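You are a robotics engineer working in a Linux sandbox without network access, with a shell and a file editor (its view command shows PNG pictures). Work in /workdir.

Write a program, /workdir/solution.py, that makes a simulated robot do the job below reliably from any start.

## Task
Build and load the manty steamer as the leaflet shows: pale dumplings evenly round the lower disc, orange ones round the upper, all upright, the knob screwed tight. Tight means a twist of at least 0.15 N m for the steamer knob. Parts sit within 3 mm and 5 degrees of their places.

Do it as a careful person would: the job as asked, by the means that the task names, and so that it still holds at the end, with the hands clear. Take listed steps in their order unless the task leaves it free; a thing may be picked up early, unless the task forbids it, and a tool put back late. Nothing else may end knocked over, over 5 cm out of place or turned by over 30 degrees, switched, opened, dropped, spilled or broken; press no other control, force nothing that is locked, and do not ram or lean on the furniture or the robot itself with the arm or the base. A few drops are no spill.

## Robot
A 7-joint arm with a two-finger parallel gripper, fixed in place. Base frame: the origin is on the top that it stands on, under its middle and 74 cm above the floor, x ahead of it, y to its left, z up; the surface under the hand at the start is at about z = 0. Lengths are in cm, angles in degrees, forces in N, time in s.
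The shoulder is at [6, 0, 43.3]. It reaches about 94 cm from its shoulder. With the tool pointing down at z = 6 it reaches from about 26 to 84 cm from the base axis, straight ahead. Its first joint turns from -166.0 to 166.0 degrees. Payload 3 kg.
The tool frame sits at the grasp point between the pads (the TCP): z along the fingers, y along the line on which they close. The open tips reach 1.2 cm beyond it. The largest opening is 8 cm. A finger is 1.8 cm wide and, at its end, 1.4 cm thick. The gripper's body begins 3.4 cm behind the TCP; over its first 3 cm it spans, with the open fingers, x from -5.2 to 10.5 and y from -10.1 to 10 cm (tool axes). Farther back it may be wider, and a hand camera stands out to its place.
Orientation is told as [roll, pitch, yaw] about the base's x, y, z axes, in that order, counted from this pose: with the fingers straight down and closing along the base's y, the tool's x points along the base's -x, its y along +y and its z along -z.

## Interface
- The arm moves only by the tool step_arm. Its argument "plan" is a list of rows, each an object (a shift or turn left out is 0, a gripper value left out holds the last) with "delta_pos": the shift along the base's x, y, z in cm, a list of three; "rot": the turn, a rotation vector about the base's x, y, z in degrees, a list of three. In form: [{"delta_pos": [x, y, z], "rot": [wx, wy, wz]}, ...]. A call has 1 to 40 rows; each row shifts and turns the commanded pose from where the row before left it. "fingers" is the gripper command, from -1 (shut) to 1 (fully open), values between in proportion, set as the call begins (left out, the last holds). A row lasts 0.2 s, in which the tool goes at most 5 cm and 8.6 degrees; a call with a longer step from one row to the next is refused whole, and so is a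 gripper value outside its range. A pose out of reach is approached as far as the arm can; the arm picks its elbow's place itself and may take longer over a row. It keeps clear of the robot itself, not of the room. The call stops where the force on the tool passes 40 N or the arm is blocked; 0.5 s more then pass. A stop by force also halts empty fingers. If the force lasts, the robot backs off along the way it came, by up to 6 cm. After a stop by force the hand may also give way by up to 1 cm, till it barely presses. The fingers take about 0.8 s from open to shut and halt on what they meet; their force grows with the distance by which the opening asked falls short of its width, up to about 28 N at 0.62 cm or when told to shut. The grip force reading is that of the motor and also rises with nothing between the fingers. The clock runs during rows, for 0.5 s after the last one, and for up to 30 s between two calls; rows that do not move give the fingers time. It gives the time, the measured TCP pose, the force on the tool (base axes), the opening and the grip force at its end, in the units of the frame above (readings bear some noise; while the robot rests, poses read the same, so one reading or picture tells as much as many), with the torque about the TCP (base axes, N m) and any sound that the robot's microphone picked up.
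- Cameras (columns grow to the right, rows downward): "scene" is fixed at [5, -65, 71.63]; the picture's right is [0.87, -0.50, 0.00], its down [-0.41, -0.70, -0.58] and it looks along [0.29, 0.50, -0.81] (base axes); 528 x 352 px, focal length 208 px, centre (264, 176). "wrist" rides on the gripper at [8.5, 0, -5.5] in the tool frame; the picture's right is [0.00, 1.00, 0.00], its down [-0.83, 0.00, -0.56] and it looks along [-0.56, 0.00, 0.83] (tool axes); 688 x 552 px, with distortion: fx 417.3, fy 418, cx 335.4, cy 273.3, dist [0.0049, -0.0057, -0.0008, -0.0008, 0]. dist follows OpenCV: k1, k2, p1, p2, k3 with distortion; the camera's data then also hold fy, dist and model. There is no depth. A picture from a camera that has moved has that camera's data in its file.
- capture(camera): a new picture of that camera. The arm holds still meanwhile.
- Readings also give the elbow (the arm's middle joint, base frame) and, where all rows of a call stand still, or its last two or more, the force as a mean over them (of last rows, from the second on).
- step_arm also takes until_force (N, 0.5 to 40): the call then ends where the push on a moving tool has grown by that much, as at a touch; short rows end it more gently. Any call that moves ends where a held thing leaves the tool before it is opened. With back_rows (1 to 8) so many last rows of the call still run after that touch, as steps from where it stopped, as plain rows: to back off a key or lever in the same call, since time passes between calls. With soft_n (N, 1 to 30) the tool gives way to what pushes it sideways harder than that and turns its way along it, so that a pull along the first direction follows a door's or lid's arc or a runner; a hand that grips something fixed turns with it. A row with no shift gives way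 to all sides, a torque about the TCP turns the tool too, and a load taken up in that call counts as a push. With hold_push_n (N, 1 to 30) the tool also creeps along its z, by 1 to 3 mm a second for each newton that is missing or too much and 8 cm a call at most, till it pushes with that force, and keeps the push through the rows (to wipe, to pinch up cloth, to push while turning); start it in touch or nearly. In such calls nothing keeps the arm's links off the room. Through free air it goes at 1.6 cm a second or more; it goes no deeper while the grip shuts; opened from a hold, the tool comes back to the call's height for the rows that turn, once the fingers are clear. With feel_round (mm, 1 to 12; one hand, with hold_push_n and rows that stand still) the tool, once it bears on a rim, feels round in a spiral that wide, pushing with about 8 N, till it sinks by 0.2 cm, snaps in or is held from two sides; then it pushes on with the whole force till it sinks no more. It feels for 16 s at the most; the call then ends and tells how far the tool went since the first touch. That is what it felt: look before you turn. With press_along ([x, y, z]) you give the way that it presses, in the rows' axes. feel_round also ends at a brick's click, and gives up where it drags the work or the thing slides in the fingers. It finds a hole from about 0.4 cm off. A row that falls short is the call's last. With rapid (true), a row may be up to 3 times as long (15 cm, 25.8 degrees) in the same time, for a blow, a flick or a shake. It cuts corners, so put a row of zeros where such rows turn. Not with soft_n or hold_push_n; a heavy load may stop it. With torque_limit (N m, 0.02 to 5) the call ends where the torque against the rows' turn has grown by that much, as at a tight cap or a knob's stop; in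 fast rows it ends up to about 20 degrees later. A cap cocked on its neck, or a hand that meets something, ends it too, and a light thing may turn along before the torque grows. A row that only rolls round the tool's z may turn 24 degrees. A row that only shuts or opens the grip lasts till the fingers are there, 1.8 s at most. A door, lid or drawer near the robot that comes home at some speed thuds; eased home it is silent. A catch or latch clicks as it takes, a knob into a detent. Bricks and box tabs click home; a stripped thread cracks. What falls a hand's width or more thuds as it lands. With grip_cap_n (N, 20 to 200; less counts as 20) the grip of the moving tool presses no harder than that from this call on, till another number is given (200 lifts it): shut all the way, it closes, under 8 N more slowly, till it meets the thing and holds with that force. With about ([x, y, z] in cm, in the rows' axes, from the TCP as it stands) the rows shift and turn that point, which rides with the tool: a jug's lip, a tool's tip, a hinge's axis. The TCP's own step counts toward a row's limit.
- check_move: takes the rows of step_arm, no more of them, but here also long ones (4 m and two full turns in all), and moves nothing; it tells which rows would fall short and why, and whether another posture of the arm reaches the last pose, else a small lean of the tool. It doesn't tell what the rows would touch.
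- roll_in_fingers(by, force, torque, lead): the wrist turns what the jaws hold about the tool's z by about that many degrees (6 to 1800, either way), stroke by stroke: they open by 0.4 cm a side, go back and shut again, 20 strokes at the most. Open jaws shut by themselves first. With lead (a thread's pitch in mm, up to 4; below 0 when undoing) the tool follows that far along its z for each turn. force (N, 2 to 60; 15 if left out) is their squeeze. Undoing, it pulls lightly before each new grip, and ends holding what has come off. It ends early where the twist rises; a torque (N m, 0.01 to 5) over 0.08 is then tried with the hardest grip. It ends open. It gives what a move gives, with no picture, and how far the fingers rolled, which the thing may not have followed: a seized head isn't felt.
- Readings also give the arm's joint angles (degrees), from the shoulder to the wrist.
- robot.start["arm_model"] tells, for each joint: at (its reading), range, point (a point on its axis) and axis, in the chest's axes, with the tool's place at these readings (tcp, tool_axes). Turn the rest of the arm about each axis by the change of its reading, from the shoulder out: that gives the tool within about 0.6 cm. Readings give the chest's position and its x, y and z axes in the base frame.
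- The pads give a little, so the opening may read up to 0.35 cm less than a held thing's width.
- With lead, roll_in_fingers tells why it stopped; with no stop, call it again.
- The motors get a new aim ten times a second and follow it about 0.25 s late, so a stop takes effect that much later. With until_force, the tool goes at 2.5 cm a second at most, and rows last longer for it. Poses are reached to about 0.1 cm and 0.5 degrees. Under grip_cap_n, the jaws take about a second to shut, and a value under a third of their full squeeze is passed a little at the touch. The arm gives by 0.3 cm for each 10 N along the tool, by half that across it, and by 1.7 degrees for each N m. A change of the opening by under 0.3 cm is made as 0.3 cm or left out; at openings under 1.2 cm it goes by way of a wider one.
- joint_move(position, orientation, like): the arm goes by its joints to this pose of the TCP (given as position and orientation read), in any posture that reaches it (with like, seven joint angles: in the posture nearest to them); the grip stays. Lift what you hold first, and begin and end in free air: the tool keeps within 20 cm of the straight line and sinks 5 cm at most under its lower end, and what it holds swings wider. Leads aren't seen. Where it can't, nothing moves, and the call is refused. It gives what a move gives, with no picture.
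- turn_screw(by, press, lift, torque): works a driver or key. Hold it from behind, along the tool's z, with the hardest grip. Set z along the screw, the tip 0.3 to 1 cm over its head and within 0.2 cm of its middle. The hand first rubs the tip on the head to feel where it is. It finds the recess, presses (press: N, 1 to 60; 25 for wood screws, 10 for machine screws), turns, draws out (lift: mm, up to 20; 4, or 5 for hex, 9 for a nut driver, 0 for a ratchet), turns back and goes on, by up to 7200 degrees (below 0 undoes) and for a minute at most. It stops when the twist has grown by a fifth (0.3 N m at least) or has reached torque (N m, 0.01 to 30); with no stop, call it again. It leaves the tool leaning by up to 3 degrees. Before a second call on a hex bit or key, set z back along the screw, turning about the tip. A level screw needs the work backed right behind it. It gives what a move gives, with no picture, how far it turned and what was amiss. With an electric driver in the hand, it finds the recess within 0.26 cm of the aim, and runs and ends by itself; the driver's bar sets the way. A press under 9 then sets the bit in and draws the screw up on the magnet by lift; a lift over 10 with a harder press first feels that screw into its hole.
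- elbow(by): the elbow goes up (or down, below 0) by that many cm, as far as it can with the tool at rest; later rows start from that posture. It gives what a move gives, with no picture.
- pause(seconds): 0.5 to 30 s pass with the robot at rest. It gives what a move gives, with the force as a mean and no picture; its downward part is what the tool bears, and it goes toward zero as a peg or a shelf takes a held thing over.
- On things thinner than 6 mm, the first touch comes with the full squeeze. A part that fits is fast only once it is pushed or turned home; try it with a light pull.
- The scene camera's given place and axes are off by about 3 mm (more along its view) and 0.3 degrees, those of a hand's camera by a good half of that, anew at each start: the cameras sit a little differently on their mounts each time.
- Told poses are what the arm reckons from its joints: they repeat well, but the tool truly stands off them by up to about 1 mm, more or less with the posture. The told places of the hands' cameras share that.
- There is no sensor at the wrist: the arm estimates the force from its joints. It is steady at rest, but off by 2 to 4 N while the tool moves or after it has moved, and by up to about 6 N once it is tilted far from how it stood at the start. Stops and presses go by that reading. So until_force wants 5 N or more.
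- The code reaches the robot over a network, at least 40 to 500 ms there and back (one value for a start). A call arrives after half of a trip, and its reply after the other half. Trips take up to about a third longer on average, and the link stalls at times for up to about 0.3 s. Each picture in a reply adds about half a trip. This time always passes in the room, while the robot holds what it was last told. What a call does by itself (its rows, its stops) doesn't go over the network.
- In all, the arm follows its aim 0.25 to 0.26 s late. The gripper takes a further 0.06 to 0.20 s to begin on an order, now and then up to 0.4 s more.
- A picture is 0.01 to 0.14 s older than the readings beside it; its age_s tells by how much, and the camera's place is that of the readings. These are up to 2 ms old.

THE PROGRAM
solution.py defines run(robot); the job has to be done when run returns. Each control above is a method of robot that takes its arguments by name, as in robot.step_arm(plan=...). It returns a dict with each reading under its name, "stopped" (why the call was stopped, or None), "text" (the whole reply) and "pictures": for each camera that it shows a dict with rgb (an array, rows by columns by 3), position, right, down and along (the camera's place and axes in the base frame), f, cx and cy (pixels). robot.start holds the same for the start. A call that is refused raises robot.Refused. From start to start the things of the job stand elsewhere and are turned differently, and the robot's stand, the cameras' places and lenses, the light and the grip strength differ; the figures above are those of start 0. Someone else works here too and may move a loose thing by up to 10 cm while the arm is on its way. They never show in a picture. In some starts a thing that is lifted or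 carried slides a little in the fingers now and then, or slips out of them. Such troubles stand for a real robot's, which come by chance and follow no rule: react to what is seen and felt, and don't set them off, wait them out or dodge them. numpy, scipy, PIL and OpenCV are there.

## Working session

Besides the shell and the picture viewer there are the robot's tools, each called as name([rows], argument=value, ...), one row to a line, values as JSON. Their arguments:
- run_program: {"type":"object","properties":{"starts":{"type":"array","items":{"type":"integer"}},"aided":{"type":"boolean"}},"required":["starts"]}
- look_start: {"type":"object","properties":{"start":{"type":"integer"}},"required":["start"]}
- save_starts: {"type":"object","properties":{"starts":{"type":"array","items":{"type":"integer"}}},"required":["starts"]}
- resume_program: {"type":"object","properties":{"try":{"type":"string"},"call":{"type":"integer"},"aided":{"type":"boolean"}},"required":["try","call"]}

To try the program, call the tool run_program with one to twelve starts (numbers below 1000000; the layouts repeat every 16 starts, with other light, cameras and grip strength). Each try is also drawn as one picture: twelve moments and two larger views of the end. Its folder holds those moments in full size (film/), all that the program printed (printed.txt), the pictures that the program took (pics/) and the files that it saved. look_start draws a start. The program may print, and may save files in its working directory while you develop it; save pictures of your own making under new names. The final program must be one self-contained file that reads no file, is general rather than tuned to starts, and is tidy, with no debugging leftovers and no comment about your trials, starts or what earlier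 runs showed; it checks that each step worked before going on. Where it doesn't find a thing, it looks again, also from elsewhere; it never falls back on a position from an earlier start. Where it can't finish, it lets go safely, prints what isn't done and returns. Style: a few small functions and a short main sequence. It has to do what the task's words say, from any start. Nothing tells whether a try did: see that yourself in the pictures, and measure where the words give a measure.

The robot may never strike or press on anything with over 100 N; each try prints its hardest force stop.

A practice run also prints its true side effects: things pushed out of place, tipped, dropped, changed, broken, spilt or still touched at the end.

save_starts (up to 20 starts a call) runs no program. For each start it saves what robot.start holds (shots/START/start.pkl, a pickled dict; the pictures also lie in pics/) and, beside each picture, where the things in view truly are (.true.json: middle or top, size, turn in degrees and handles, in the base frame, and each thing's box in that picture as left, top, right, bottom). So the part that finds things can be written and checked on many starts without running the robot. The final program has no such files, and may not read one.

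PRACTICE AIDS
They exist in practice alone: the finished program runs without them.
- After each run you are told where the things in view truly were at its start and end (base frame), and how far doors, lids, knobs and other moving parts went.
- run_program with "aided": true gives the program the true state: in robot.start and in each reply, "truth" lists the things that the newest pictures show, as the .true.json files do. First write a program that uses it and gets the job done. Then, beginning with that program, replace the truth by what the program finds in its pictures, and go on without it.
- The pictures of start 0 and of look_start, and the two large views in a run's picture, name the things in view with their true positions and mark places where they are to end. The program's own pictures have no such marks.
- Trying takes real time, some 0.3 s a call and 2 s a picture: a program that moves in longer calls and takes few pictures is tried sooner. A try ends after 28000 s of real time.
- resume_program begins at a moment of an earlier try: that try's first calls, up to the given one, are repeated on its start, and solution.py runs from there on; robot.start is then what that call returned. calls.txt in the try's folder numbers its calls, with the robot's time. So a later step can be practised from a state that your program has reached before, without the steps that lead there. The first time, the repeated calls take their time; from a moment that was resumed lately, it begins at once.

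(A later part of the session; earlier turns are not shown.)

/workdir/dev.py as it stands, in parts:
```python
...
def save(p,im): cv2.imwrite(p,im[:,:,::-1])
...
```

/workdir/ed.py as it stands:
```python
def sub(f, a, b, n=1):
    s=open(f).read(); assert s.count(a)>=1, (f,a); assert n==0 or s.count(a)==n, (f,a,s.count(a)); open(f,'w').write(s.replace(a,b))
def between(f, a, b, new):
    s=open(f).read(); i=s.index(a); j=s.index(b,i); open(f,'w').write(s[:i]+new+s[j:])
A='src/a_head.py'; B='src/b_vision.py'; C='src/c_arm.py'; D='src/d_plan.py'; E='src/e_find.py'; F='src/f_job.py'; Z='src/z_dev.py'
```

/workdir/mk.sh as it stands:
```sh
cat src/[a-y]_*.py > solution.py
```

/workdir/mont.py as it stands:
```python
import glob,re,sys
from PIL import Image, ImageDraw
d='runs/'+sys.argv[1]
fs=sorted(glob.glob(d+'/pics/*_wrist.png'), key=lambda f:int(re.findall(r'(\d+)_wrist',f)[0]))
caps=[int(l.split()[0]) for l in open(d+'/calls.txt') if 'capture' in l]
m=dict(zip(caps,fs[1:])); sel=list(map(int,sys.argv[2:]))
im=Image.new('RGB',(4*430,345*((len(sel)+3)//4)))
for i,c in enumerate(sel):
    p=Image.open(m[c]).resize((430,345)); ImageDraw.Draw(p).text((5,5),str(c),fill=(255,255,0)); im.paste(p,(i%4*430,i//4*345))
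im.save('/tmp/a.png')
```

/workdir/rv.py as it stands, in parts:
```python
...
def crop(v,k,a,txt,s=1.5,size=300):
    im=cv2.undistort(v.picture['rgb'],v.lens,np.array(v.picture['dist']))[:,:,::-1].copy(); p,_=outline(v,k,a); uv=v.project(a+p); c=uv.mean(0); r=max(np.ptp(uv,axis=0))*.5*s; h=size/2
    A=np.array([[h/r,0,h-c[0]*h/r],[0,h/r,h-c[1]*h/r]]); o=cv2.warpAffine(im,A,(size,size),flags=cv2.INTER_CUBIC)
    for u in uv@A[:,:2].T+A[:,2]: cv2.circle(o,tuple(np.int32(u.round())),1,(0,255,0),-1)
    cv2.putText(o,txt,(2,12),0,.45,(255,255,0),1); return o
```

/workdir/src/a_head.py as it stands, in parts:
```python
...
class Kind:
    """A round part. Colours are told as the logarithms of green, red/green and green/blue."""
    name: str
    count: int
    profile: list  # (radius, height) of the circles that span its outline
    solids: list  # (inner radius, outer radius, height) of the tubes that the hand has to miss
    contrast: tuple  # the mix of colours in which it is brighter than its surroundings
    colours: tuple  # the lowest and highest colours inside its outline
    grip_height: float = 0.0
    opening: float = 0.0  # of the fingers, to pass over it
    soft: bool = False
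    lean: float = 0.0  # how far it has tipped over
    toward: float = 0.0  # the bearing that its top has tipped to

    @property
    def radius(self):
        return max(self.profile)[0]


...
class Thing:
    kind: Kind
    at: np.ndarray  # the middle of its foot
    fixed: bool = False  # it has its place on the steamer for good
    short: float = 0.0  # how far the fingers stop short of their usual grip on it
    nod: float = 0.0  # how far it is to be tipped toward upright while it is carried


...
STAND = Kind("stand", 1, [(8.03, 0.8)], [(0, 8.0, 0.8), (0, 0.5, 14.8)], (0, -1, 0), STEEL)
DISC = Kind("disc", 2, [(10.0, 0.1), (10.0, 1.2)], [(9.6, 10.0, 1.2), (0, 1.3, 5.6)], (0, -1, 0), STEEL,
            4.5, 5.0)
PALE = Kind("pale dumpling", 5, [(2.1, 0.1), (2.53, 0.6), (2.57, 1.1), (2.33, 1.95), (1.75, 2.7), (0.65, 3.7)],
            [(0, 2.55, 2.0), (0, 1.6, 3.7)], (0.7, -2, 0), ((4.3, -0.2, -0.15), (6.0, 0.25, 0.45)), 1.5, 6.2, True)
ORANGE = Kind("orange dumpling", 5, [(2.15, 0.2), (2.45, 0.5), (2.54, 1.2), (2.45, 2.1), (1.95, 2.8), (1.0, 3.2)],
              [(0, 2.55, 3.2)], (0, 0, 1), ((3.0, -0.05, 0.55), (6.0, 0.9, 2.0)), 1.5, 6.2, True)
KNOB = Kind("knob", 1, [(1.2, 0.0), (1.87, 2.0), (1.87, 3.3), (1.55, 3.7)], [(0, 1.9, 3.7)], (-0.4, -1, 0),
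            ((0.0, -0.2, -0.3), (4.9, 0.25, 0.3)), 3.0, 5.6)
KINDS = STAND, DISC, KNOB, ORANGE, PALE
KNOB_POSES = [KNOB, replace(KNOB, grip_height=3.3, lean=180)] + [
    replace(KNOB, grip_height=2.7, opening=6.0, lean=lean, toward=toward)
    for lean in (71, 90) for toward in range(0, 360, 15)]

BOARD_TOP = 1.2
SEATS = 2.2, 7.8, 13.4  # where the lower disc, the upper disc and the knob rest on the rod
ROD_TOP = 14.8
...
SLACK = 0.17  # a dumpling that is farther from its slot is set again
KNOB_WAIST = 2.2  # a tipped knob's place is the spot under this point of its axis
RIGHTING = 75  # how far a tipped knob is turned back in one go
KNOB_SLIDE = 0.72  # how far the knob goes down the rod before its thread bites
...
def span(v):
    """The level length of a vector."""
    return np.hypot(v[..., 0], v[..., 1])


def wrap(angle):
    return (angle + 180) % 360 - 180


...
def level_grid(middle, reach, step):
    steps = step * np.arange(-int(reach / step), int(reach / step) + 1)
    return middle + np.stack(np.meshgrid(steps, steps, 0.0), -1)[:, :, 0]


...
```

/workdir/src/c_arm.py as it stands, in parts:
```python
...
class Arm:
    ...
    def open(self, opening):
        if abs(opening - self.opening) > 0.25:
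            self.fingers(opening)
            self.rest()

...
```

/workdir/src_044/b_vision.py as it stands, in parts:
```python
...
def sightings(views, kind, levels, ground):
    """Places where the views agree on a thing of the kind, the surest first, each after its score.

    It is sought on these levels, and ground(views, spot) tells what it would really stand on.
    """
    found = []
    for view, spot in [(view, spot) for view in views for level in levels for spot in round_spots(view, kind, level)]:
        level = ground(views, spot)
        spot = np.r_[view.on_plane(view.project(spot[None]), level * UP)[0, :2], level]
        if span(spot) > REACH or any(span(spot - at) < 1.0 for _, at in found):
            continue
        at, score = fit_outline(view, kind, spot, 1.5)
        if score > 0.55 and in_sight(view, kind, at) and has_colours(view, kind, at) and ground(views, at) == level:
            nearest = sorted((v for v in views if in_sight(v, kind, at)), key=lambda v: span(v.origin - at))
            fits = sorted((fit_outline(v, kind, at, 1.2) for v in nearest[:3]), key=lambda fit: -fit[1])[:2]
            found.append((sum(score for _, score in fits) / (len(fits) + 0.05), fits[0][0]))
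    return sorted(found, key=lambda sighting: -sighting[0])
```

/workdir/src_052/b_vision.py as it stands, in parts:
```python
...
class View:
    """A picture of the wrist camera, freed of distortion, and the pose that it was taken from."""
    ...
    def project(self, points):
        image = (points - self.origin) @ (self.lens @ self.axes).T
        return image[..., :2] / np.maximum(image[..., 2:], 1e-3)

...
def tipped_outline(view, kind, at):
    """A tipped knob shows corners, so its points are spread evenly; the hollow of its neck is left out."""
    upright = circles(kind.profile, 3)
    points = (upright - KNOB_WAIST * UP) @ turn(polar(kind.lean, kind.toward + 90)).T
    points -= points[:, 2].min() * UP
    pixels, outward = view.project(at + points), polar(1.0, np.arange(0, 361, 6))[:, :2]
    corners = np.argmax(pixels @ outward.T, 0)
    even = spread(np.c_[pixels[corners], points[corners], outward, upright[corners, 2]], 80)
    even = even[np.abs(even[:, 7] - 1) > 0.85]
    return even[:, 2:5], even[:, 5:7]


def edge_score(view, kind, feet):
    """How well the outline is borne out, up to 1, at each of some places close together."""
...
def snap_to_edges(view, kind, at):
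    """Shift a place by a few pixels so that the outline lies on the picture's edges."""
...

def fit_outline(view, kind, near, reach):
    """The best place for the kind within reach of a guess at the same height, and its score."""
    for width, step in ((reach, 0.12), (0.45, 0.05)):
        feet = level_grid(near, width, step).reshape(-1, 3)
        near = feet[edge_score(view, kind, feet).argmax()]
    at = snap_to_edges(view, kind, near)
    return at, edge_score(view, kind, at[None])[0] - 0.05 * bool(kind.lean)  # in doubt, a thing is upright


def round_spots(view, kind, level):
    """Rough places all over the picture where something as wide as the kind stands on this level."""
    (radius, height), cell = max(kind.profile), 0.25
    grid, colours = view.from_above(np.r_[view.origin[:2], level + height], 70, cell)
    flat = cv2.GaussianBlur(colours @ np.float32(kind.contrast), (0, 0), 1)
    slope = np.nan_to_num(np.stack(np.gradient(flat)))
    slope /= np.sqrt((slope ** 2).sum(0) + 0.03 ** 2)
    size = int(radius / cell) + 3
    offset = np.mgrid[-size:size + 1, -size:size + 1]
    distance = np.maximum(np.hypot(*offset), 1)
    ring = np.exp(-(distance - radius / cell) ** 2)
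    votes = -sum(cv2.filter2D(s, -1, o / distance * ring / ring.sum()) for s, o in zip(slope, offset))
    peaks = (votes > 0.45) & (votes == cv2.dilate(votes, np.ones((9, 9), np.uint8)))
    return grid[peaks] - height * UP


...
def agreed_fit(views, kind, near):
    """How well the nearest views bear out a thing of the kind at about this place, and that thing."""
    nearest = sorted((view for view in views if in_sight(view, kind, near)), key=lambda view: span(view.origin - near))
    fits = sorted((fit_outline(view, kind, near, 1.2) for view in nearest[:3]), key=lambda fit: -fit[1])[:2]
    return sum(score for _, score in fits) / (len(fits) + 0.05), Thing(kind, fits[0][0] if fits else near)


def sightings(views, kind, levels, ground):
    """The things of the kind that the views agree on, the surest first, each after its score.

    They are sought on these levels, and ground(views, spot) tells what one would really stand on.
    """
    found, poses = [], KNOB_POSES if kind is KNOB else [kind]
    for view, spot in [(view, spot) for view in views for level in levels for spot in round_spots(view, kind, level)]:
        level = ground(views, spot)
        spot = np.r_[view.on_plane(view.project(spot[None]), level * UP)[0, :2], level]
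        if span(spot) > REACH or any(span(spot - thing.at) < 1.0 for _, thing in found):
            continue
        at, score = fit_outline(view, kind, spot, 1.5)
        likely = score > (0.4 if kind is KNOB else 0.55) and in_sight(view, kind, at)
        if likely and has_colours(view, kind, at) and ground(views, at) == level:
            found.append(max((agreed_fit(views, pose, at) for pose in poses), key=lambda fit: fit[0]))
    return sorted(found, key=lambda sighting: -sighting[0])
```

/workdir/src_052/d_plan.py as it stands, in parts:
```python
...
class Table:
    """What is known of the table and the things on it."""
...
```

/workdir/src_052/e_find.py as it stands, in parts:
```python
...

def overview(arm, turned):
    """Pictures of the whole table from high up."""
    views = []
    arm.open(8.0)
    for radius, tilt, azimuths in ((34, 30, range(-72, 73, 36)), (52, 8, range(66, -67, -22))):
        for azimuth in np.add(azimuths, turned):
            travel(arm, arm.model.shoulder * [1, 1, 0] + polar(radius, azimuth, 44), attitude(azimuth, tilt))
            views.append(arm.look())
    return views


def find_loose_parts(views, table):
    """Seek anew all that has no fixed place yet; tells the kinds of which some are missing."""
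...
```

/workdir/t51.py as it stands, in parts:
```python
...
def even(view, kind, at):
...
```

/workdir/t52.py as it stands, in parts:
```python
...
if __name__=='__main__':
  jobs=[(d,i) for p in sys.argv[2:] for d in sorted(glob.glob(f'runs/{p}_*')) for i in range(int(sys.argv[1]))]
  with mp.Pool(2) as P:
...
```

```bash
cd /workdir && sh mk.sh; grep -h "DROP\|LANDED\|FAILED\|EXC\|BAD" runs/064_start*/printed.txt | cut -c1-150
```

```text
[82/18] DROP pale dumpling [47.97 24.05  8.49] 17.872 [ 48.   24.    4.2 109.   13. ]
[89/19] LANDED pale dumpling [ 48.4  24.   -2.2 126.    1. ]
[149/25] DROP orange dumpling [51.01  1.94 11.98] 4.667 [  51.2    2.1    9.1   75.  -171. ]
[156/26] LANDED orange dumpling [ 51.4   0.1  -1.1  90.  115. ]
[213/32] DROP pale dumpling [20.   23.97 11.39] 12.076 [ 19.8  24.    6.4 129.  -64. ]
[220/33] LANDED pale dumpling [ 19.3  22.6  -1.8 126.  -62. ]
[280/39] DROP pale dumpling [28.99 28.96 10.83] 28.68 [ 28.3  29.2   6.6 155.   97. ]
[287/40] LANDED pale dumpling [ 29.6  30.9  -2.2 126.  146. ]
[346/46] DROP orange dumpling [50.06  9.    9.24] 24.757 [ 50.2   9.2   5.5  80.  118. ]
[353/47] LANDED orange dumpling [  46.1    5.    -1.2  147.  -128. ]
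[413/53] DROP orange dumpling [34.   -3.01 11.72] 19.923 [ 33.9  -3.    8.   91.  -64. ]
[420/54] LANDED orange dumpling [ 31.5   0.9  -1.1  90.  120. ]
[82/18] DROP pale dumpling [60.02  7.02  9.04] 22.356 [ 60.6   6.6   4.1 137.   26. ]
[89/19] LANDED pale dumpling [ 60.4   6.6  -1.9 140.   25. ]
[148/25] DROP orange dumpling [38.95 15.97  7.86] 19.296 [  38.8   16.     4.2   91.  -109. ]
[155/26] LANDED orange dumpling [  38.7   15.8   -1.1   90.  -110. ]
[211/32] DROP pale dumpling [39.04 36.03 12.03] 19.406 [ 38.9  37.4   7.3 157.  177. ]
[218/33] LANDED pale dumpling [  38.8   38.7   -1.8  126.  -177. ]
[260/38]      JAW BAD 5.27 (5.29, 0.1) (5.0, 0.1) (5.0, 0.1) (5.0, 0.1) (4.75, 1.0) (4.75, 0.8) (4.75, 0.3) (4.75, 0.6) (4.75, 0.5)
[302/40] DROP pale dumpling [74.97 20.05  8.1 ] 18.287 [ 75.   20.1   3.6 110.  131. ]
[308/40] FAILED the arm fell short
[351/42] DROP orange dumpling [75.05 20.06 11.24] 8.243 [  75.2   20.     7.5   80.  -143. ]
[357/42] FAILED the arm fell short
[84/18] DROP pale dumpling [55.98  0.05  8.73] 34.962 [ 55.9   0.    4.6 107.  134. ]
[91/19] LANDED pale dumpling [ 54.5  -5.1  -1.8 126.   -6. ]
[152/25] DROP pale dumpling [ 50.07 -34.97   9.62] 17.721 [ 50.1 -34.9   6.2  90.   16. ]
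[159/26] LANDED pale dumpling [ 50.3 -33.4  -2.2 126.   13. ]
[217/32] DROP pale dumpling [42.99 -8.03 10.54] 6.736 [ 43.1  -8.    7.   79.  -84. ]
[224/33] LANDED pale dumpling [  48.4  -10.    -1.6  140.  -143. ]
[283/39] DROP orange dumpling [39.94 -6.98 11.3 ] 16.781 [40.  -7.2  7.8 89.  -1. ]
[290/40] LANDED orange dumpling [39.4 -7.1 -0.7 90.  -2. ]
[349/46] DROP pale dumpling [ 71.01 -13.99   9.93] 30.439 [  71.   -14.1    6.4  106.  -145. ]
[355/46] FAILED the arm fell short
[85/18] DROP pale dumpling [ 55.96 -12.02   7.63] 22.759 [ 55.7 -13.4   3.6 166.  -57. ]
[92/19] LANDED pale dumpling [ 55.9 -13.5   0.  180.  -56. ]
[123/24]      JAW BAD 5.27 (5.22, 0.0) (4.92, 0.2) (4.96, 0.7) (4.96, 0.1) (4.14, 9.3)
[138/25]      JAW BAD 5.22 (5.18, 0.1) (4.92, 0.8) (4.92, 0.9) (4.92, 0.5) (4.11, 9.0)
[155/26]      JAW BAD 5.18 (5.18, 0.0) (4.96, 1.2) (4.96, 0.8) (4.96, 1.3) (4.14, 8.9)
[197/28] DROP orange dumpling [ 50.07 -20.93   8.85] 28.169 [ 50.3 -21.    4.9  80.   71. ]
[204/29] LANDED orange dumpling [ 45.2 -19.9  -1.5 147.  118. ]
[238/34]      JAW BAD 5.27 (5.22, 0.1) (4.96, 0.2) (4.96, 0.1) (4.96, 0.4) (4.37, 0.2)
[280/36] DROP pale dumpling [52.97  7.92 10.32] 25.868 [  52.8    7.9    6.2  113.  -166. ]
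[287/37] LANDED pale dumpling [ 51.9   2.2  -2.2 126.  137. ]
[320/42]      JAW BAD 5.27 (5.22, 0.0) (4.92, 0.4) (4.92, 0.4) (4.92, 0.3) (4.14, 9.9)
[360/44] DROP pale dumpling [23.93 -7.05 11.98] 4.351 [  24.    -7.     7.7   97.  -113. ]
[367/45] LANDED pale dumpling [ 31.2  -2.2  -1.8 126.   88. ]
[370/45] FAILED stopped in row 11: the force on the tool passed its limit at 40 N (the readings are from after the stop); the commanded pose is now th
[396/46]      JAW BAD 5.27 (5.22, 0.0) (4.96, 0.5) (4.96, 0.6) (4.96, 0.6) (4.51, 1.0) (4.81, 0.6) (4.81, 1.2) (4.81, 0.5) (4.81, 0.5)
[438/48] DROP pale dumpling [ 25.06 -11.     9.06] 15.072 [ 25.1 -10.9   5.1 103.   31. ]
[445/49] LANDED pale dumpling [ 25.8 -11.1  -1.8 126.    8. ]
[506/55] DROP pale dumpling [37.   10.98  7.52] 18.29 [ 36.8  10.3   3.4 154.  160. ]
[513/56] LANDED pale dumpling [ 36.1   9.   -1.8 126.  160. ]
```

```bash
cd /workdir && cat rv.py; cat > t64.py <<'EOF'
import pickle,glob,re,sys,numpy as np
from PIL import Image
exec(''.join(open(f).read() for f in sorted(glob.glob('src/[a-y]_*.py'))))
def load(d):
    V=pickle.load(open(d+'/views.pkl','rb'))
    fs=sorted(glob.glob(d+'/pics/*_wrist.png'), key=lambda f:int(re.findall(r'(\d+)_wrist',f)[0]))[1:]
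    for v in V: v['file']=fs[v['n']-1]
    return V
def view(v,mount=None): return View(dict(v['pic'],rgb=np.array(Image.open(v['file']).convert('RGB'))),v['tcp'],v['tool'],v['opening'],v['mount'] if mount is None else mount)
def groups():
    for d in sorted(glob.glob('runs/064_start*')):
        V=load(d)
        for tag in dict.fromkeys(v['tag'] for v in V):
            if 'dumpling' in tag:
                G=[v for v in V if v['tag']==tag]
                if len(G)==4: yield d,tag.split(' [')[0],np.array(eval('['+tag.split('[')[1])),G
if __name__=='__main__':
    rows=[]
    for d,name,t,G in list(groups())[:12]:
        r=[]
        for v in G:
            p=view(v).project(np.array([[t[0],t[1],2.]]))[0].astype(int)
            r.append(np.array(Image.open(v['file']).convert('RGB').crop((p[0]-90,p[1]-90,p[0]+90,p[1]+90))))
        rows.append(np.hstack(r)); print(name,t)
    Image.fromarray(np.hstack([np.vstack(rows[:6]),np.vstack(rows[6:12])])).save('/tmp/a.png')
EOF
python3 t64.py
```

```text
# load the views of a dev run
import pickle,glob,sys,time
exec(''.join(open(f).read() for f in sorted(glob.glob('src/[abcd]_*.py'))))
from mont import mont
np.set_printoptions(precision=2,suppress=True,linewidth=170)
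N={'steamer stand':STAND,'steamer disc':DISC,'meat dumpling':PALE,'pumpkin dumpling':ORANGE,'steamer knob':KNOB}
class Run:
    def __init__(s,d):
        s.d=d; s.V=pickle.load(open(d+'/views.pkl','rb')); s.f=sorted(glob.glob(d+'/pics/*wrist.png'),key=lambda x:int(x.split('/')[-1].split('_')[0]))
        s.f=s.f[len(s.f)-s.V[-1]['n']:]; s.by={v['n']:v for v in s.V}; s.mount=s.V[-1]['mount']
    def view(s,n,mount=None):
        v=s.by[n]; p=dict(v['pic'],rgb=cv2.imread(s.f[n-1])[:,:,::-1].copy())
        return View(p,v['tcp'],v['tool'],v['opening'],s.mount if mount is None else mount)
    def truth(s,n,kind=None):
        return [(N[t['name']],np.array([*t['centre'][:2],t['foot_top_z'][0]]),t['tilt']) for t in s.by[n]['truth'] if t['name'] in N and kind in (None,N[t['name']])]
def crop(v,k,a,txt,s=1.5,size=300):
    im=cv2.undistort(v.picture['rgb'],v.lens,np.array(v.picture['dist']))[:,:,::-1].copy(); p,_=outline(v,k,a); uv=v.project(a+p); c=uv.mean(0); r=max(np.ptp(uv,axis=0))*.5*s; h=size/2
    A=np.array([[h/r,0,h-c[0]*h/r],[0,h/r,h-c[1]*h/r]]); o=cv2.warpAffine(im,A,(size,size),flags=cv2.INTER_CUBIC)
    for u in uv@A[:,:2].T+A[:,2]: cv2.circle(o,tuple(np.int32(u.round())),1,(0,255,0),-1)
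    cv2.putText(o,txt,(2,12),0,.45,(255,255,0),1); return o
pale dumpling [ 48.4  24.   -2.2 126.    1. ]
orange dumpling [ 5.14e+01  1.00e-01 -1.10e+00  9.00e+01  1.15e+02]
pale dumpling [ 19.3  22.6  -1.8 126.  -62. ]
pale dumpling [ 29.6  30.9  -2.2 126.  146. ]
orange dumpling [  46.1    5.    -1.2  147.  -128. ]
orange dumpling [ 31.5   0.9  -1.1  90.  120. ]
pale dumpling [ 60.4   6.6  -1.9 140.   25. ]
orange dumpling [  38.7   15.8   -1.1   90.  -110. ]
pale dumpling [  38.8   38.7   -1.8  126.  -177. ]
pale dumpling [ 54.5  -5.1  -1.8 126.   -6. ]
pale dumpling [ 50.3 -33.4  -2.2 126.   13. ]
pale dumpling [  48.4  -10.    -1.6  140.  -143. ]
```

View /tmp/a.png

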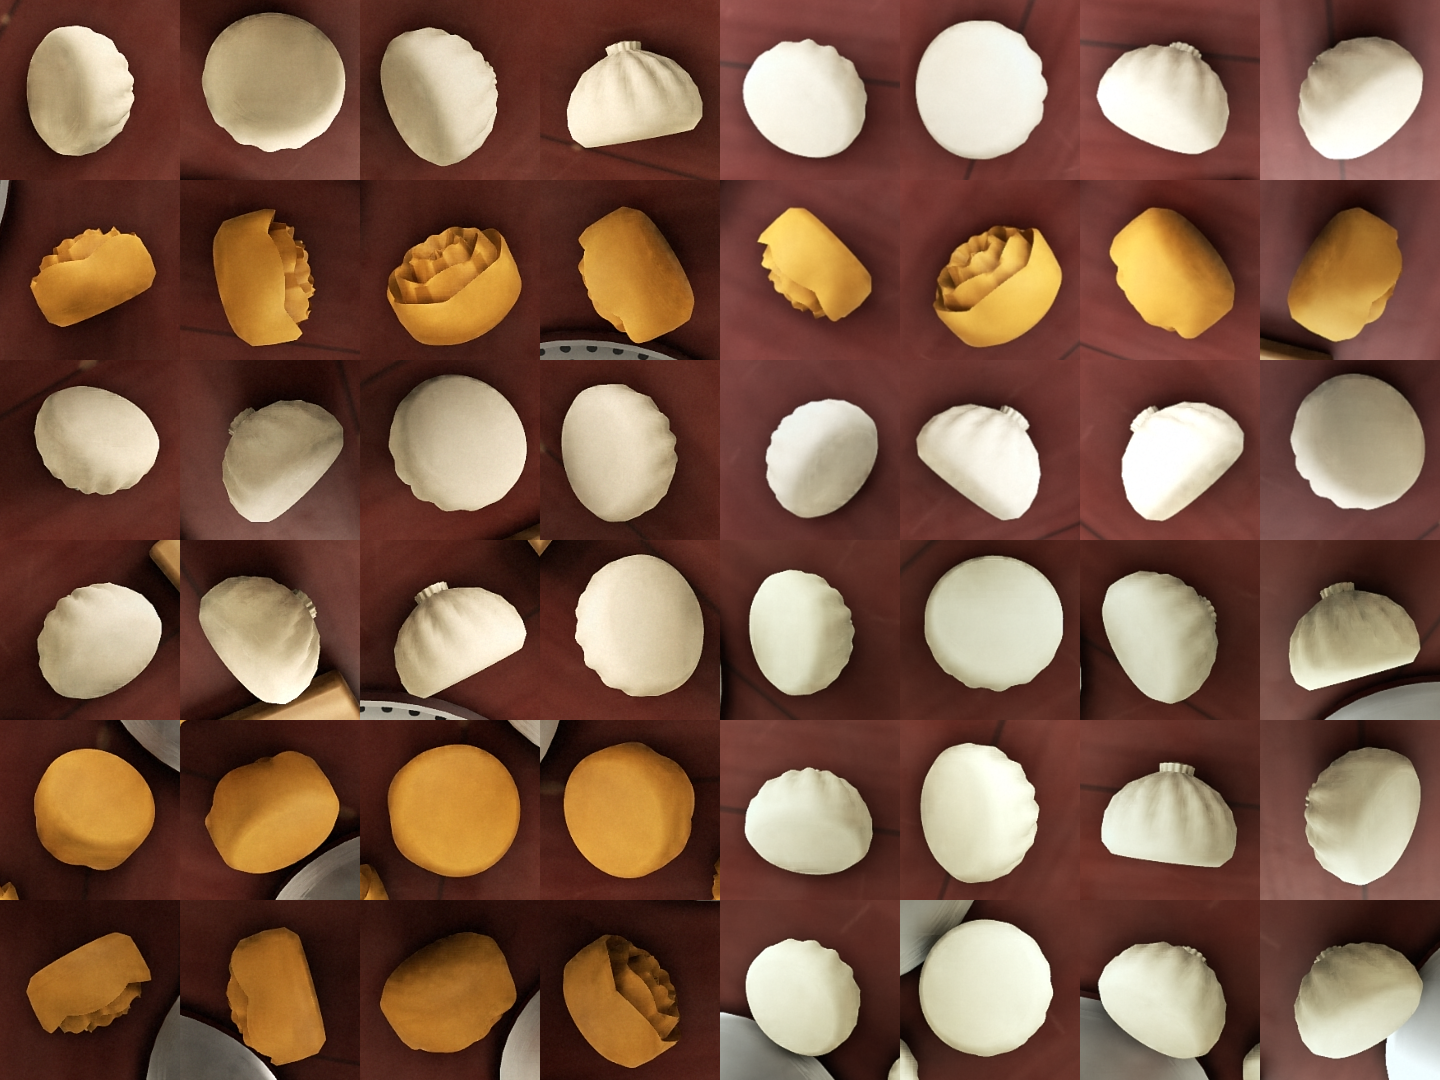

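```bash
cd /workdir && cp -r src src_064 && cat > e2.py <<'EOF'
from ed import *
sub(A, '''    soft: bool = False
''', '''    waist: float = 0.0  # once it has tipped over, its place is the spot under this point of its axis
    neck: tuple = (0.0, 0.0)  # between these heights it is narrower than its outline
    soft: bool = False
''')
sub(A, '''(6.0, 0.25, 0.45)), 1.5, 6.2, True)''', '''(6.0, 0.25, 0.45)), 1.5, 6.2,
            waist=1.1, soft=True)''')
sub(A, '''(6.0, 0.9, 2.0)), 1.5, 6.2, True)''', '''(6.0, 0.9, 2.0)), 1.5, 6.2, waist=1.3, soft=True)''')
sub(A, '''(4.9, 0.25, 0.3)), 3.0, 5.6)''', '''(4.9, 0.25, 0.3)), 3.0, 5.6, waist=2.2, neck=(0.15, 1.85))''')
between(A, 'KNOB_POSES = ', '\nBOARD_TOP', '''

def poses(kind, leans, on_top, on_flank):
    """The kind upright, upside down and on its flank, with the heights at which it is then gripped."""
    return [kind, replace(kind, lean=180, grip_height=on_top)] + [
        replace(kind, lean=lean, toward=toward, grip_height=on_flank, opening=max(kind.opening, 6.0))
        for lean in leans for toward in range(0, 360, 15)]


POSES = {"stand": [STAND], "disc": [DISC], "knob": poses(KNOB, (71, 90), 3.3, 2.7),
         PALE.name: poses(PALE, (130,), 2.8, 2.6), ORANGE.name: poses(ORANGE, (90, 147), 2.3, 2.6)}
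''')
sub(A, '''KNOB_WAIST = 2.2  # a tipped knob's place is the spot under this point of its axis
''', '')
sub(B, '''A tipped knob shows corners, so its points are spread evenly; the hollow of its neck is left out.''', '''A tipped thing shows corners, so its points are spread evenly; the hollow of a neck is left out.''')
sub(B, 'KNOB_WAIST', 'kind.waist')
sub(B, '''even[np.abs(even[:, 7] - 1) > 0.85]''', '''even[(even[:, 7] <= kind.neck[0]) | (even[:, 7] >= kind.neck[1])]''')
sub(B, '''    found, poses = [], KNOB_POSES if kind is KNOB else [kind]
''', '''    found = []
''')
sub(B, 'for pose in poses), key', 'for pose in POSES[kind.name]), key')
sub(F, 'KNOB_POSES', 'POSES["knob"]')
EOF
python3 e2.py && cat > t65.py <<'EOF'
from t64 import *
import time
np.set_printoptions(precision=2,suppress=True,linewidth=170)
def joint(views,kind,near,reach):
    for width,step in ((reach,0.15),(0.2,0.05)):
        feet=level_grid(near,width,step).reshape(-1,3)
        s=np.mean([edge_score(v,kind,feet) for v in views],0)
        near=feet[s.argmax()]
    return near,s.max()
if __name__=='__main__':
  for d,name,t,G in groups():
    kind=PALE if 'pale' in name else ORANGE
    VV=[view(v) for v in G]
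    for sel in ([0,1,2,3],[1,3],[0,2]):
        V=[VV[i] for i in sel]; t0=time.time()
        P=POSES[kind.name]+([replace(p,lean=140) for p in POSES[kind.name][2:]] if kind is PALE and len(sel)==4 else [])
        R=[(*joint(V,p,np.r_[t[:2],0],1.5),p) for p in P]
        up=R[0][1]; R.sort(key=lambda r:-r[1]); b=R[0]
        other=next(r for r in R if abs(wrap(r[2].toward-b[2].toward))>40 or abs(r[2].lean-b[2].lean)>20)
        print(name[:4],t[3],sel,'best',b[2].lean,b[2].toward,round(b[1],2),(b[0]-t[:3])[:2],'other',other[2].lean,other[2].toward,round(other[1],2),'up',round(up,2),round(time.time()-t0,1))
EOF
python3 t65.py
```

```text
pale 126.0 [0, 1, 2, 3] best 130 120 0.91 [ 0.35 -0.6 ] other 180 0.0 0.62 up 0.37 1.2
pale 126.0 [1, 3] best 130 120 0.9 [ 0.35 -0.6 ] other 180 0.0 0.69 up 0.41 0.3
pale 126.0 [0, 2] best 130 120 0.93 [ 0.35 -0.6 ] other 130 330 0.62 up 0.42 0.3
oran 90.0 [0, 1, 2, 3] best 90 210 0.76 [0.4 0.2] other 90 30 0.64 up 0.28 1.1
oran 90.0 [1, 3] best 90 210 0.77 [0.4 0.2] other 90 30 0.64 up 0.25 0.6
oran 90.0 [0, 2] best 90 210 0.76 [0.4 0.2] other 90 30 0.64 up 0.43 0.6
pale 126.0 [0, 1, 2, 3] best 130 45 0.86 [-0.55 -0.4 ] other 140 90 0.56 up 0.36 1.2
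pale 126.0 [1, 3] best 130 30 0.82 [-0.5  -0.45] other 130 270 0.52 up 0.39 0.3
pale 126.0 [0, 2] best 130 45 0.92 [-0.55 -0.4 ] other 180 0.0 0.68 up 0.44 0.3
pale 126.0 [0, 1, 2, 3] best 130 270 0.88 [0.   0.65] other 180 0.0 0.53 up 0.37 1.1
pale 126.0 [1, 3] best 130 270 0.88 [0.   0.65] other 130 0 0.53 up 0.43 0.3
pale 126.0 [0, 2] best 130 270 0.9 [0.05 0.65] other 130 90 0.64 up 0.39 0.3
oran 147.0 [0, 1, 2, 3] best 147 345 0.91 [-0.2  0.1] other 147 300 0.79 up 0.5 1.2
oran 147.0 [1, 3] best 147 330 0.88 [-0.15  0.1 ] other 147 285 0.72 up 0.46 0.6
oran 147.0 [0, 2] best 147 345 0.94 [-0.15  0.1 ] other 147 75 0.9 up 0.63 0.6
oran 90.0 [0, 1, 2, 3] best 90 30 0.82 [-0.45 -0.15] other 90 210 0.62 up 0.27 1.2
oran 90.0 [1, 3] best 90 30 0.84 [-0.45 -0.15] other 90 210 0.61 up 0.29 0.5
oran 90.0 [0, 2] best 90 30 0.81 [-0.4 -0.2] other 90 210 0.64 up 0.4 0.5
pale 140.0 [0, 1, 2, 3] best 140 150 0.88 [ 0.45 -0.25] other 140 105 0.63 up 0.39 1.1
pale 140.0 [1, 3] best 130 120 0.67 [ 0.45 -0.15] other 130 75 0.64 up 0.34 0.3
pale 140.0 [0, 2] best 180 0.0 0.64 [ 0.35 -0.25] other 130 135 0.63 up 0.52 0.3
oran 90.0 [0, 1, 2, 3] best 90 345 0.79 [-0.4   0.05] other 90 165 0.68 up 0.32 1.0
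oran 90.0 [1, 3] best 90 345 0.82 [-0.4  0.1] other 90 165 0.71 up 0.42 0.5
oran 90.0 [0, 2] best 90 345 0.77 [-0.45  0.  ] other 90 165 0.67 up 0.4 0.5
pale 126.0 [0, 1, 2, 3] best 130 285 0.91 [-0.15  0.65] other 180 0.0 0.58 up 0.43 1.0
pale 126.0 [1, 3] best 130 285 0.9 [-0.15  0.7 ] other 180 0.0 0.58 up 0.4 0.3
pale 126.0 [0, 2] best 130 285 0.93 [-0.15  0.65] other 130 90 0.66 up 0.51 0.3
pale 126.0 [0, 1, 2, 3] best 130 90 0.89 [ 0.   -0.65] other 180 0.0 0.65 up 0.42 1.0
pale 126.0 [1, 3] best 130 90 0.89 [-0.05 -0.65] other 180 0.0 0.72 up 0.4 0.3
pale 126.0 [0, 2] best 130 90 0.92 [ 0.  -0.6] other 130 300 0.65 up 0.51 0.2
pale 126.0 [0, 1, 2, 3] best 140 135 0.86 [ 0.45 -0.4 ] other 140 90 0.53 up 0.35 1.0
pale 126.0 [1, 3] best 130 135 0.86 [ 0.5  -0.45] other 130 15 0.57 up 0.4 0.3
pale 126.0 [0, 2] best 130 135 0.84 [ 0.55 -0.5 ] other 130 315 0.63 up 0.48 0.3
pale 140.0 [0, 1, 2, 3] best 140 120 0.84 [ 0.2  -0.45] other 140 75 0.65 up 0.38 1.0
pale 140.0 [1, 3] best 130 90 0.71 [ 0.15 -0.35] other 180 0.0 0.63 up 0.31 0.3
pale 140.0 [0, 2] best 180 0.0 0.64 [ 0.2  -0.45] other 130 315 0.62 up 0.51 0.3
oran 90.0 [0, 1, 2, 3] best 90 90 0.77 [-0.05 -0.55] other 90 270 0.67 up 0.34 1.0
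oran 90.0 [1, 3] best 90 90 0.83 [-0.1  -0.45] other 90 270 0.81 up 0.44 0.6
oran 90.0 [0, 2] best 90 90 0.74 [-0.05 -0.55] other 90 270 0.59 up 0.32 0.6
pale 180.0 [0, 1, 2, 3] best 180 0.0 0.83 [0.1  0.05] other 140 345 0.68 up 0.27 1.2
pale 180.0 [1, 3] best 180 0.0 0.8 [0.05 0.1 ] other 130 90 0.7 up 0.29 0.3
pale 180.0 [0, 2] best 180 0.0 0.92 [0.1 0. ] other 130 345 0.77 up 0.36 0.3
oran 147.0 [0, 1, 2, 3] best 147 345 0.91 [-0.1  0. ] other 147 30 0.81 up 0.57 1.3
oran 147.0 [1, 3] best 147 345 0.88 [-0.1   0.05] other 147 30 0.76 up 0.56 0.6
oran 147.0 [0, 2] best 147 345 0.96 [-0.2  0. ] other 147 30 0.93 up 0.62 0.6
pale 126.0 [0, 1, 2, 3] best 140 75 0.89 [-0.1  -0.55] other 180 0.0 0.57 up 0.37 1.2
pale 126.0 [1, 3] best 130 75 0.82 [-0.15 -0.65] other 180 0.0 0.67 up 0.42 0.3
pale 126.0 [0, 2] best 130 75 0.93 [-0.1  -0.65] other 130 285 0.66 up 0.48 0.3
pale 126.0 [0, 1, 2, 3] best 140 240 0.28 [0.2  0.65] other 130 75 0.18 up 0.16 1.3
pale 126.0 [1, 3] best 130 240 0.44 [0.25 0.65] other 130 90 0.3 up 0.29 0.3
pale 126.0 [0, 2] best 130 255 0.15 [0.4 1.2] other 130 180 0.14 up 0.1 0.3
pale 126.0 [0, 1, 2, 3] best 130 345 0.93 [-0.65  0.2 ] other 140 300 0.62 up 0.42 1.2
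pale 126.0 [1, 3] best 130 345 0.91 [-0.6  0.2] other 130 120 0.51 up 0.42 0.3
pale 126.0 [0, 2] best 130 345 0.96 [-0.65  0.2 ] other 180 0.0 0.74 up 0.47 0.3
pale 126.0 [0, 1, 2, 3] best 130 60 0.9 [-0.3 -0.6] other 130 240 0.63 up 0.39 1.2
pale 126.0 [1, 3] best 130 60 0.89 [-0.3 -0.6] other 130 240 0.59 up 0.43 0.3
pale 126.0 [0, 2] best 130 60 0.92 [-0.3  -0.65] other 130 240 0.68 up 0.49 0.3
```

```bash
cd /workdir && cat > e3.py <<'EOF'
from ed import *
sub(A, 'poses(PALE, (130,), 2.8, 2.6)', 'poses(PALE, (126, 140), 2.8, 2.6)')
between(B, 'def fit_outline(', 'def round_spots(', '''def seek_outline(views, kind, near, reach):
    """The place within reach of a guess at the same height that the views bear out best together, and its score."""
    for width, step in ((reach, 0.12), (0.45, 0.05)):
        feet = level_grid(near, width, step).reshape(-1, 3)
        scores = np.mean([edge_score(view, kind, feet) for view in views], 0)
        near = feet[scores.argmax()]
    return near, scores.max()


def fit_outline(view, kind, near, reach):
    """Like seek_outline, for one view and to a fraction of a pixel."""
    at = snap_to_edges(view, kind, seek_outline([view], kind, near, reach)[0])
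    return at, edge_score(view, kind, at[None])[0]


def fit_pose(views, kind, near, reach):
    """Like seek_outline, for a thing that may have tipped over; its pose comes third. In doubt, it is upright."""
    fits = []
    for pose in POSES[kind.name]:
        at, score = seek_outline(views, pose, near, reach)
        fits.append((at, score - 0.05 * bool(pose.lean), pose))
        if fits[0][1] > 0.72:
            break
    return max(fits, key=lambda fit: fit[1])


''')
between(B, '''    fits = sorted((fit_outline(view, kind, near, 1.2)''', '''def sightings''', '''    if not nearest:
        return 0.0, Thing(kind, near)
    at, _, pose = fit_pose(nearest[:3], kind, near, 1.8)
    fits = sorted((fit_outline(view, pose, at if pose.lean else near, 1.2) for view in nearest[:3]),
                  key=lambda fit: -fit[1])[:2]
    return sum(score for _, score in fits) / (len(fits) + 0.05), Thing(pose, fits[0][0])


''')
sub(B, 'found.append(max((agreed_fit(views, pose, at) for pose in POSES[kind.name]), key=lambda fit: fit[0]))', 'found.append(agreed_fit(views, kind, at))')
sub(B, '''likely = score > (0.4 if kind is KNOB else 0.55) and''', '''likely = score > (0.4 if kind.waist else 0.55) and''')
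EOF
python3 e3.py && cat > t66.py <<'EOF'
from t64 import *
import time
from multiprocessing import Pool
np.set_printoptions(precision=2,suppress=True,linewidth=170)
N={'steamer stand':STAND,'steamer disc':DISC,'meat dumpling':PALE,'pumpkin dumpling':ORANGE,'steamer knob':KNOB}
cv2.setNumThreads(1)
def one(a):
    d,tag,zero=a
    V=load(d); S=[v for v in V if v.get('tag')==tag] if tag else V[:13]
    views=[view(v,np.zeros(6) if zero else V[-1]['mount']) for v in S]
    T={(t['name'],*t['centre']):t for v in S for t in v['truth'] if t['name'] in N}
    table=Table(); t0=time.time(); miss=find_loose_parts(views,table); out=[f'{d} {tag} zero={zero} {time.time()-t0:.0f}s missing {miss}']
    for th in table.things:
        t=min((t for t in T.values() if N[t['name']].name==th.kind.name),key=lambda t:span(np.array(t['centre'])-th.at),default=None)
        if t is None: continue
        e=span(np.array(t['centre'])-th.at)
        if th.kind.lean or t['tilt']>5 or e>(1.0 if zero else .45): out.append(f"     {th.kind.name} {th.at} lean {th.kind.lean} true {t['tilt']} err {e:.2f}")
    return '\n'.join(out)
if __name__=='__main__':
    J=[(d,'overview',False) for d in sorted(glob.glob('runs/064_*'))] if sys.argv[1]=='t' else [(d,None,z) for p in sys.argv[1:] for d in sorted(glob.glob(f'runs/{p}_*')) for z in (False,True)]
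    with Pool(4) as p:
        for r in p.imap(one,J): print(r,flush=True)
EOF
nproc; python3 t66.py t; python3 t66.py 053
```

```text
2
runs/064_start10 overview zero=False 52s missing []
     orange dumpling [46.24  4.89  0.  ] lean 0.0 true 147 err 0.18
     orange dumpling [51.86  0.32  0.  ] lean 90 true 90 err 0.51
     orange dumpling [31.08  0.75  0.  ] lean 90 true 90 err 0.44
     pale dumpling [29.58 31.58  0.  ] lean 126 true 126 err 0.68
     pale dumpling [48.72 23.7   0.  ] lean 0.0 true 126 err 0.44
     pale dumpling [18.92 22.09  0.  ] lean 0.0 true 126 err 0.64
runs/064_start2 overview zero=False 40s missing []
     orange dumpling [38.42 15.91  0.  ] lean 90 true 90 err 0.30
     orange dumpling [76.76 18.21  1.2 ] lean 0.0 true 0 err 0.97
     pale dumpling [61.02  6.61  0.  ] lean 0.0 true 140 err 0.62
     pale dumpling [39.07 39.34  0.  ] lean 0.0 true 126 err 0.69
     pale dumpling [71.87 21.    0.  ] lean 0.0 true 126 err 0.76
runs/064_start5 overview zero=False 55s missing []
     orange dumpling [39.21 -7.55  0.  ] lean 90 true 90 err 0.49
     pale dumpling [ 68.3  -19.45   0.  ] lean 0.0 true 126 err 0.42
     pale dumpling [54.58 -5.38  0.  ] lean 0.0 true 126 err 0.29
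     pale dumpling [ 48.47 -10.28   0.  ] lean 0.0 true 140 err 0.29
     pale dumpling [ 50.92 -33.82   0.  ] lean 0.0 true 126 err 0.75
runs/064_start7 overview zero=False 37s missing []
     orange dumpling [ 45.33 -19.89   0.  ] lean 0.0 true 147 err 0.13
     pale dumpling [ 55.9  -13.43   0.  ] lean 180 true 180 err 0.07
     pale dumpling [35.93  9.21  0.  ] lean 0.0 true 126 err 0.27
     pale dumpling [51.81  1.73  0.  ] lean 0.0 true 126 err 0.47
     pale dumpling [ 25.53 -10.33   0.  ] lean 0.0 true 126 err 0.81
     pale dumpling [31.44 -2.13  0.  ] lean 0.0 true 126 err 0.25
runs/053_start218 None zero=False 83s missing []
     pale dumpling [13.87 50.68  1.2 ] lean 0.0 true 0 err 0.58
runs/053_start218 None zero=True 88s missing []
runs/053_start430 None zero=False 73s missing []
runs/053_start430 None zero=True 86s missing []
runs/053_start544 None zero=False 68s missing []
runs/053_start544 None zero=True 65s missing []
runs/053_start657 None zero=False 75s missing []
runs/053_start657 None zero=True 86s missing []
runs/053_start770 None zero=False 77s missing []
runs/053_start770 None zero=True 68s missing []
runs/053_start883 None zero=False 78s missing []
     disc [82.35 35.68  0.  ] lean 0.0 true 0 err 0.48
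runs/053_start883 None zero=True 87s missing []
runs/053_start996 None zero=False 50s missing []
runs/053_start996 None zero=True 57s missing []
     pale dumpling [31.44 -1.2   1.2 ] lean 140 true 0 err 0.12
```

```bash
cd /workdir && cat > e4.py <<'EOF'
from ed import *
between(A, 'def poses(', '\nBOARD_TOP', '''def poses(kind, leans, top_grip):
    """The kind upright, upside down, and on its flank in every direction."""
    return [kind, replace(kind, lean=180, grip_height=top_grip)] + [
        replace(kind, lean=lean, toward=toward, grip_height=2.7, opening=max(kind.opening, 6.0))
        for lean in leans for toward in range(0, 360, 15)]


POSES = {KNOB.name: poses(KNOB, (71, 90), 3.3), PALE.name: poses(PALE, (126, 140), 2.8),
         ORANGE.name: poses(ORANGE, (90, 147), 2.6)}
''')
sub(A, '''    short: float = 0.0  # how far the fingers''', '''    upright: bool = True  # it is known not to have tipped over
    short: float = 0.0  # how far the fingers''')
sub(A, "how far a tipped knob is turned back", "how far a tipped thing is turned back")
between(B, 'def fit_pose(', 'def round_spots(', '')
between(B, '''    if not nearest:''', '''def sightings''', '''    fits = sorted((fit_outline(view, kind, near, 1.2) for view in nearest[:3]), key=lambda fit: -fit[1])[:2]
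    return sum(score for _, score in fits) / (len(fits) + 0.05), fits[0][0] if fits else near


''')
sub(B, '''"""How well the nearest views bear out a thing of the kind at about this place, and that thing."""''', '''"""How well the nearest views bear out a thing of the kind at about this place, and where."""''')
sub(B, '''            found.append(agreed_fit(views, kind, at))
''', '''            fits = [agreed_fit(views, kind, at)]
            if fits[0][0] < 0.7 and kind.name in POSES:
                fits += [agreed_fit(views, pose, at) for pose in POSES[kind.name][1::3]]
            score, at = max(fits, key=lambda fit: fit[0])
            found.append((score, Thing(kind, at)))
''')
sub(B, '(0.4 if kind.waist else 0.55)', '(0.4 if kind is KNOB else 0.55)')
EOF
python3 e4.py && cat > t67.py <<'EOF'
from t64 import *
import time
from multiprocessing import Pool
np.set_printoptions(precision=2,suppress=True,linewidth=170)
N={'steamer stand':STAND,'steamer disc':DISC,'meat dumpling':PALE,'pumpkin dumpling':ORANGE,'steamer knob':KNOB}
cv2.setNumThreads(1)
def one(a):
    d,tag,zero=a
    V=load(d); S=[v for v in V if v.get('tag')==tag] if tag else V[:13]
    views=[view(v,np.zeros(6) if zero else V[-1]['mount']) for v in S]
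    T={(t['name'],*t['centre']):t for v in S for t in v['truth'] if t['name'] in N}
    table=Table(); t0=time.time(); miss=find_loose_parts(views,table); out=[f'{d} {tag} zero={zero} {time.time()-t0:.0f}s missing {miss}']
    for kind in (KNOB,ORANGE,PALE):
        F=sightings(views,kind,[BOARD_TOP],table.ground); good=[]; bad=[]
        for s,th in F:
            t=min((t for t in T.values() if N[t['name']].name==th.kind.name),key=lambda t:span(np.array(t['centre'])-th.at),default=None)
            e=span(np.array(t['centre'])-th.at) if t else 9
            (good if e<2 else bad).append((round(float(s),2),t and t['tilt'],round(float(e),1)))
        out.append(f'   {kind.name[:4]} '+(str([g for g in good if g[1]]) if tag else f'min {min(good)}')+f' false {bad[:3]} n={len(F)}')
    return '\n'.join(out)
if __name__=='__main__':
    J=[(d,'overview',False) for d in sorted(glob.glob('runs/064_*'))] if sys.argv[1]=='t' else [(d,None,z) for p in sys.argv[1:] for d in sorted(glob.glob(f'runs/{p}_*')) for z in (True,)]
    with Pool(2) as p:
        for r in p.imap(one,J): print(r,flush=True)
EOF
python3 t67.py t; python3 t67.py 053
```

```text
runs/064_start10 overview zero=False 12s missing []
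   knob [] false [(0.51, 0, 18.9), (0.5, 0, 18.9), (0.43, 0, 38.6)] n=5
   oran [(0.96, 147, 0.2), (0.85, 90, 0.5), (0.85, 90, 0.4)] false [] n=7
   pale [(0.88, 126, 0.4), (0.87, 126, 0.6), (0.8, 126, 0.7)] false [] n=6
runs/064_start2 overview zero=False 9s missing []
   knob [] false [(0.61, 0, 30.8), (0.34, 0, 20.3)] n=3
   oran [(0.76, 90, 0.5)] false [] n=7
   pale [(0.9, 140, 0.6), (0.89, 126, 0.7), (0.88, 126, 0.8)] false [] n=7
runs/064_start5 overview zero=False 11s missing []
   knob [] false [(0.47, 0, 18.1)] n=2
   oran [(0.77, 90, 0.4), (0.77, 90, 0.4)] false [] n=11
   pale [(0.9, 126, 0.4), (0.89, 126, 0.3), (0.86, 140, 0.3), (0.75, 126, 0.8)] false [] n=8
runs/064_start7 overview zero=False 9s missing []
   knob [] false [(0.5, 0, 18.3), (0.49, 0, 18.3)] n=3
   oran [(0.94, 147, 0.1)] false [] n=6
   pale [(0.96, 180, 0.3), (0.92, 126, 0.3), (0.92, 126, 0.3), (0.92, 126, 0.3), (0.92, 126, 0.3), (0.9, 126, 0.5), (0.9, 126, 0.8), (0.9, 126, 0.8), (0.89, 126, 0.8), (0.87, 126, 0.3)] false [] n=10
runs/053_start218 None zero=True 9s missing []
   knob min (0.9, 0, 0.1) false [(0.41, 0, 90.1)] n=2
   oran min (0.91, 0, 0.1) false [] n=6
   pale min (0.77, 0, 0.0) false [] n=8
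runs/053_start430 None zero=True 7s missing []
   knob min (0.91, 0, 0.2) false [] n=2
   oran min (0.89, 0, 0.1) false [] n=7
   pale min (0.8, 0, 0.2) false [] n=9
runs/053_start544 None zero=True 10s missing []
   knob min (0.92, 0, 0.1) false [(0.58, 0, 47.0), (0.4, 0, 16.1), (0.33, 0, 69.5)] n=5
   oran min (0.87, 0, 0.2) false [] n=7
   pale min (0.76, 0, 0.2) false [] n=12
runs/053_start657 None zero=True 9s missing []
   knob min (0.92, 0, 0.2) false [(0.46, 0, 16.1)] n=2
   oran min (0.86, 0, 0.3) false [] n=12
   pale min (0.81, 0, 0.2) false [(0.56, 0, 34.4)] n=16
runs/053_start770 None zero=True 8s missing []
   knob min (0.93, 0, 0.0) false [(0.28, 0, 20.0)] n=2
   oran min (0.89, 0, 0.2) false [] n=7
   pale min (0.82, 0, 0.0) false [] n=9
runs/053_start883 None zero=True 10s missing []
   knob min (0.93, 0, 0.5) false [(0.44, 0, 16.3), (0.44, 0, 16.3)] n=3
   oran min (0.82, 0, 0.5) false [] n=8
   pale min (0.77, 0, 0.5) false [] n=11
runs/053_start996 None zero=True 7s missing []
   knob min (0.91, 0, 0.3) false [] n=1
   oran min (0.84, 0, 0.3) false [] n=8
   pale min (0.82, 0, 0.4) false [] n=14
```

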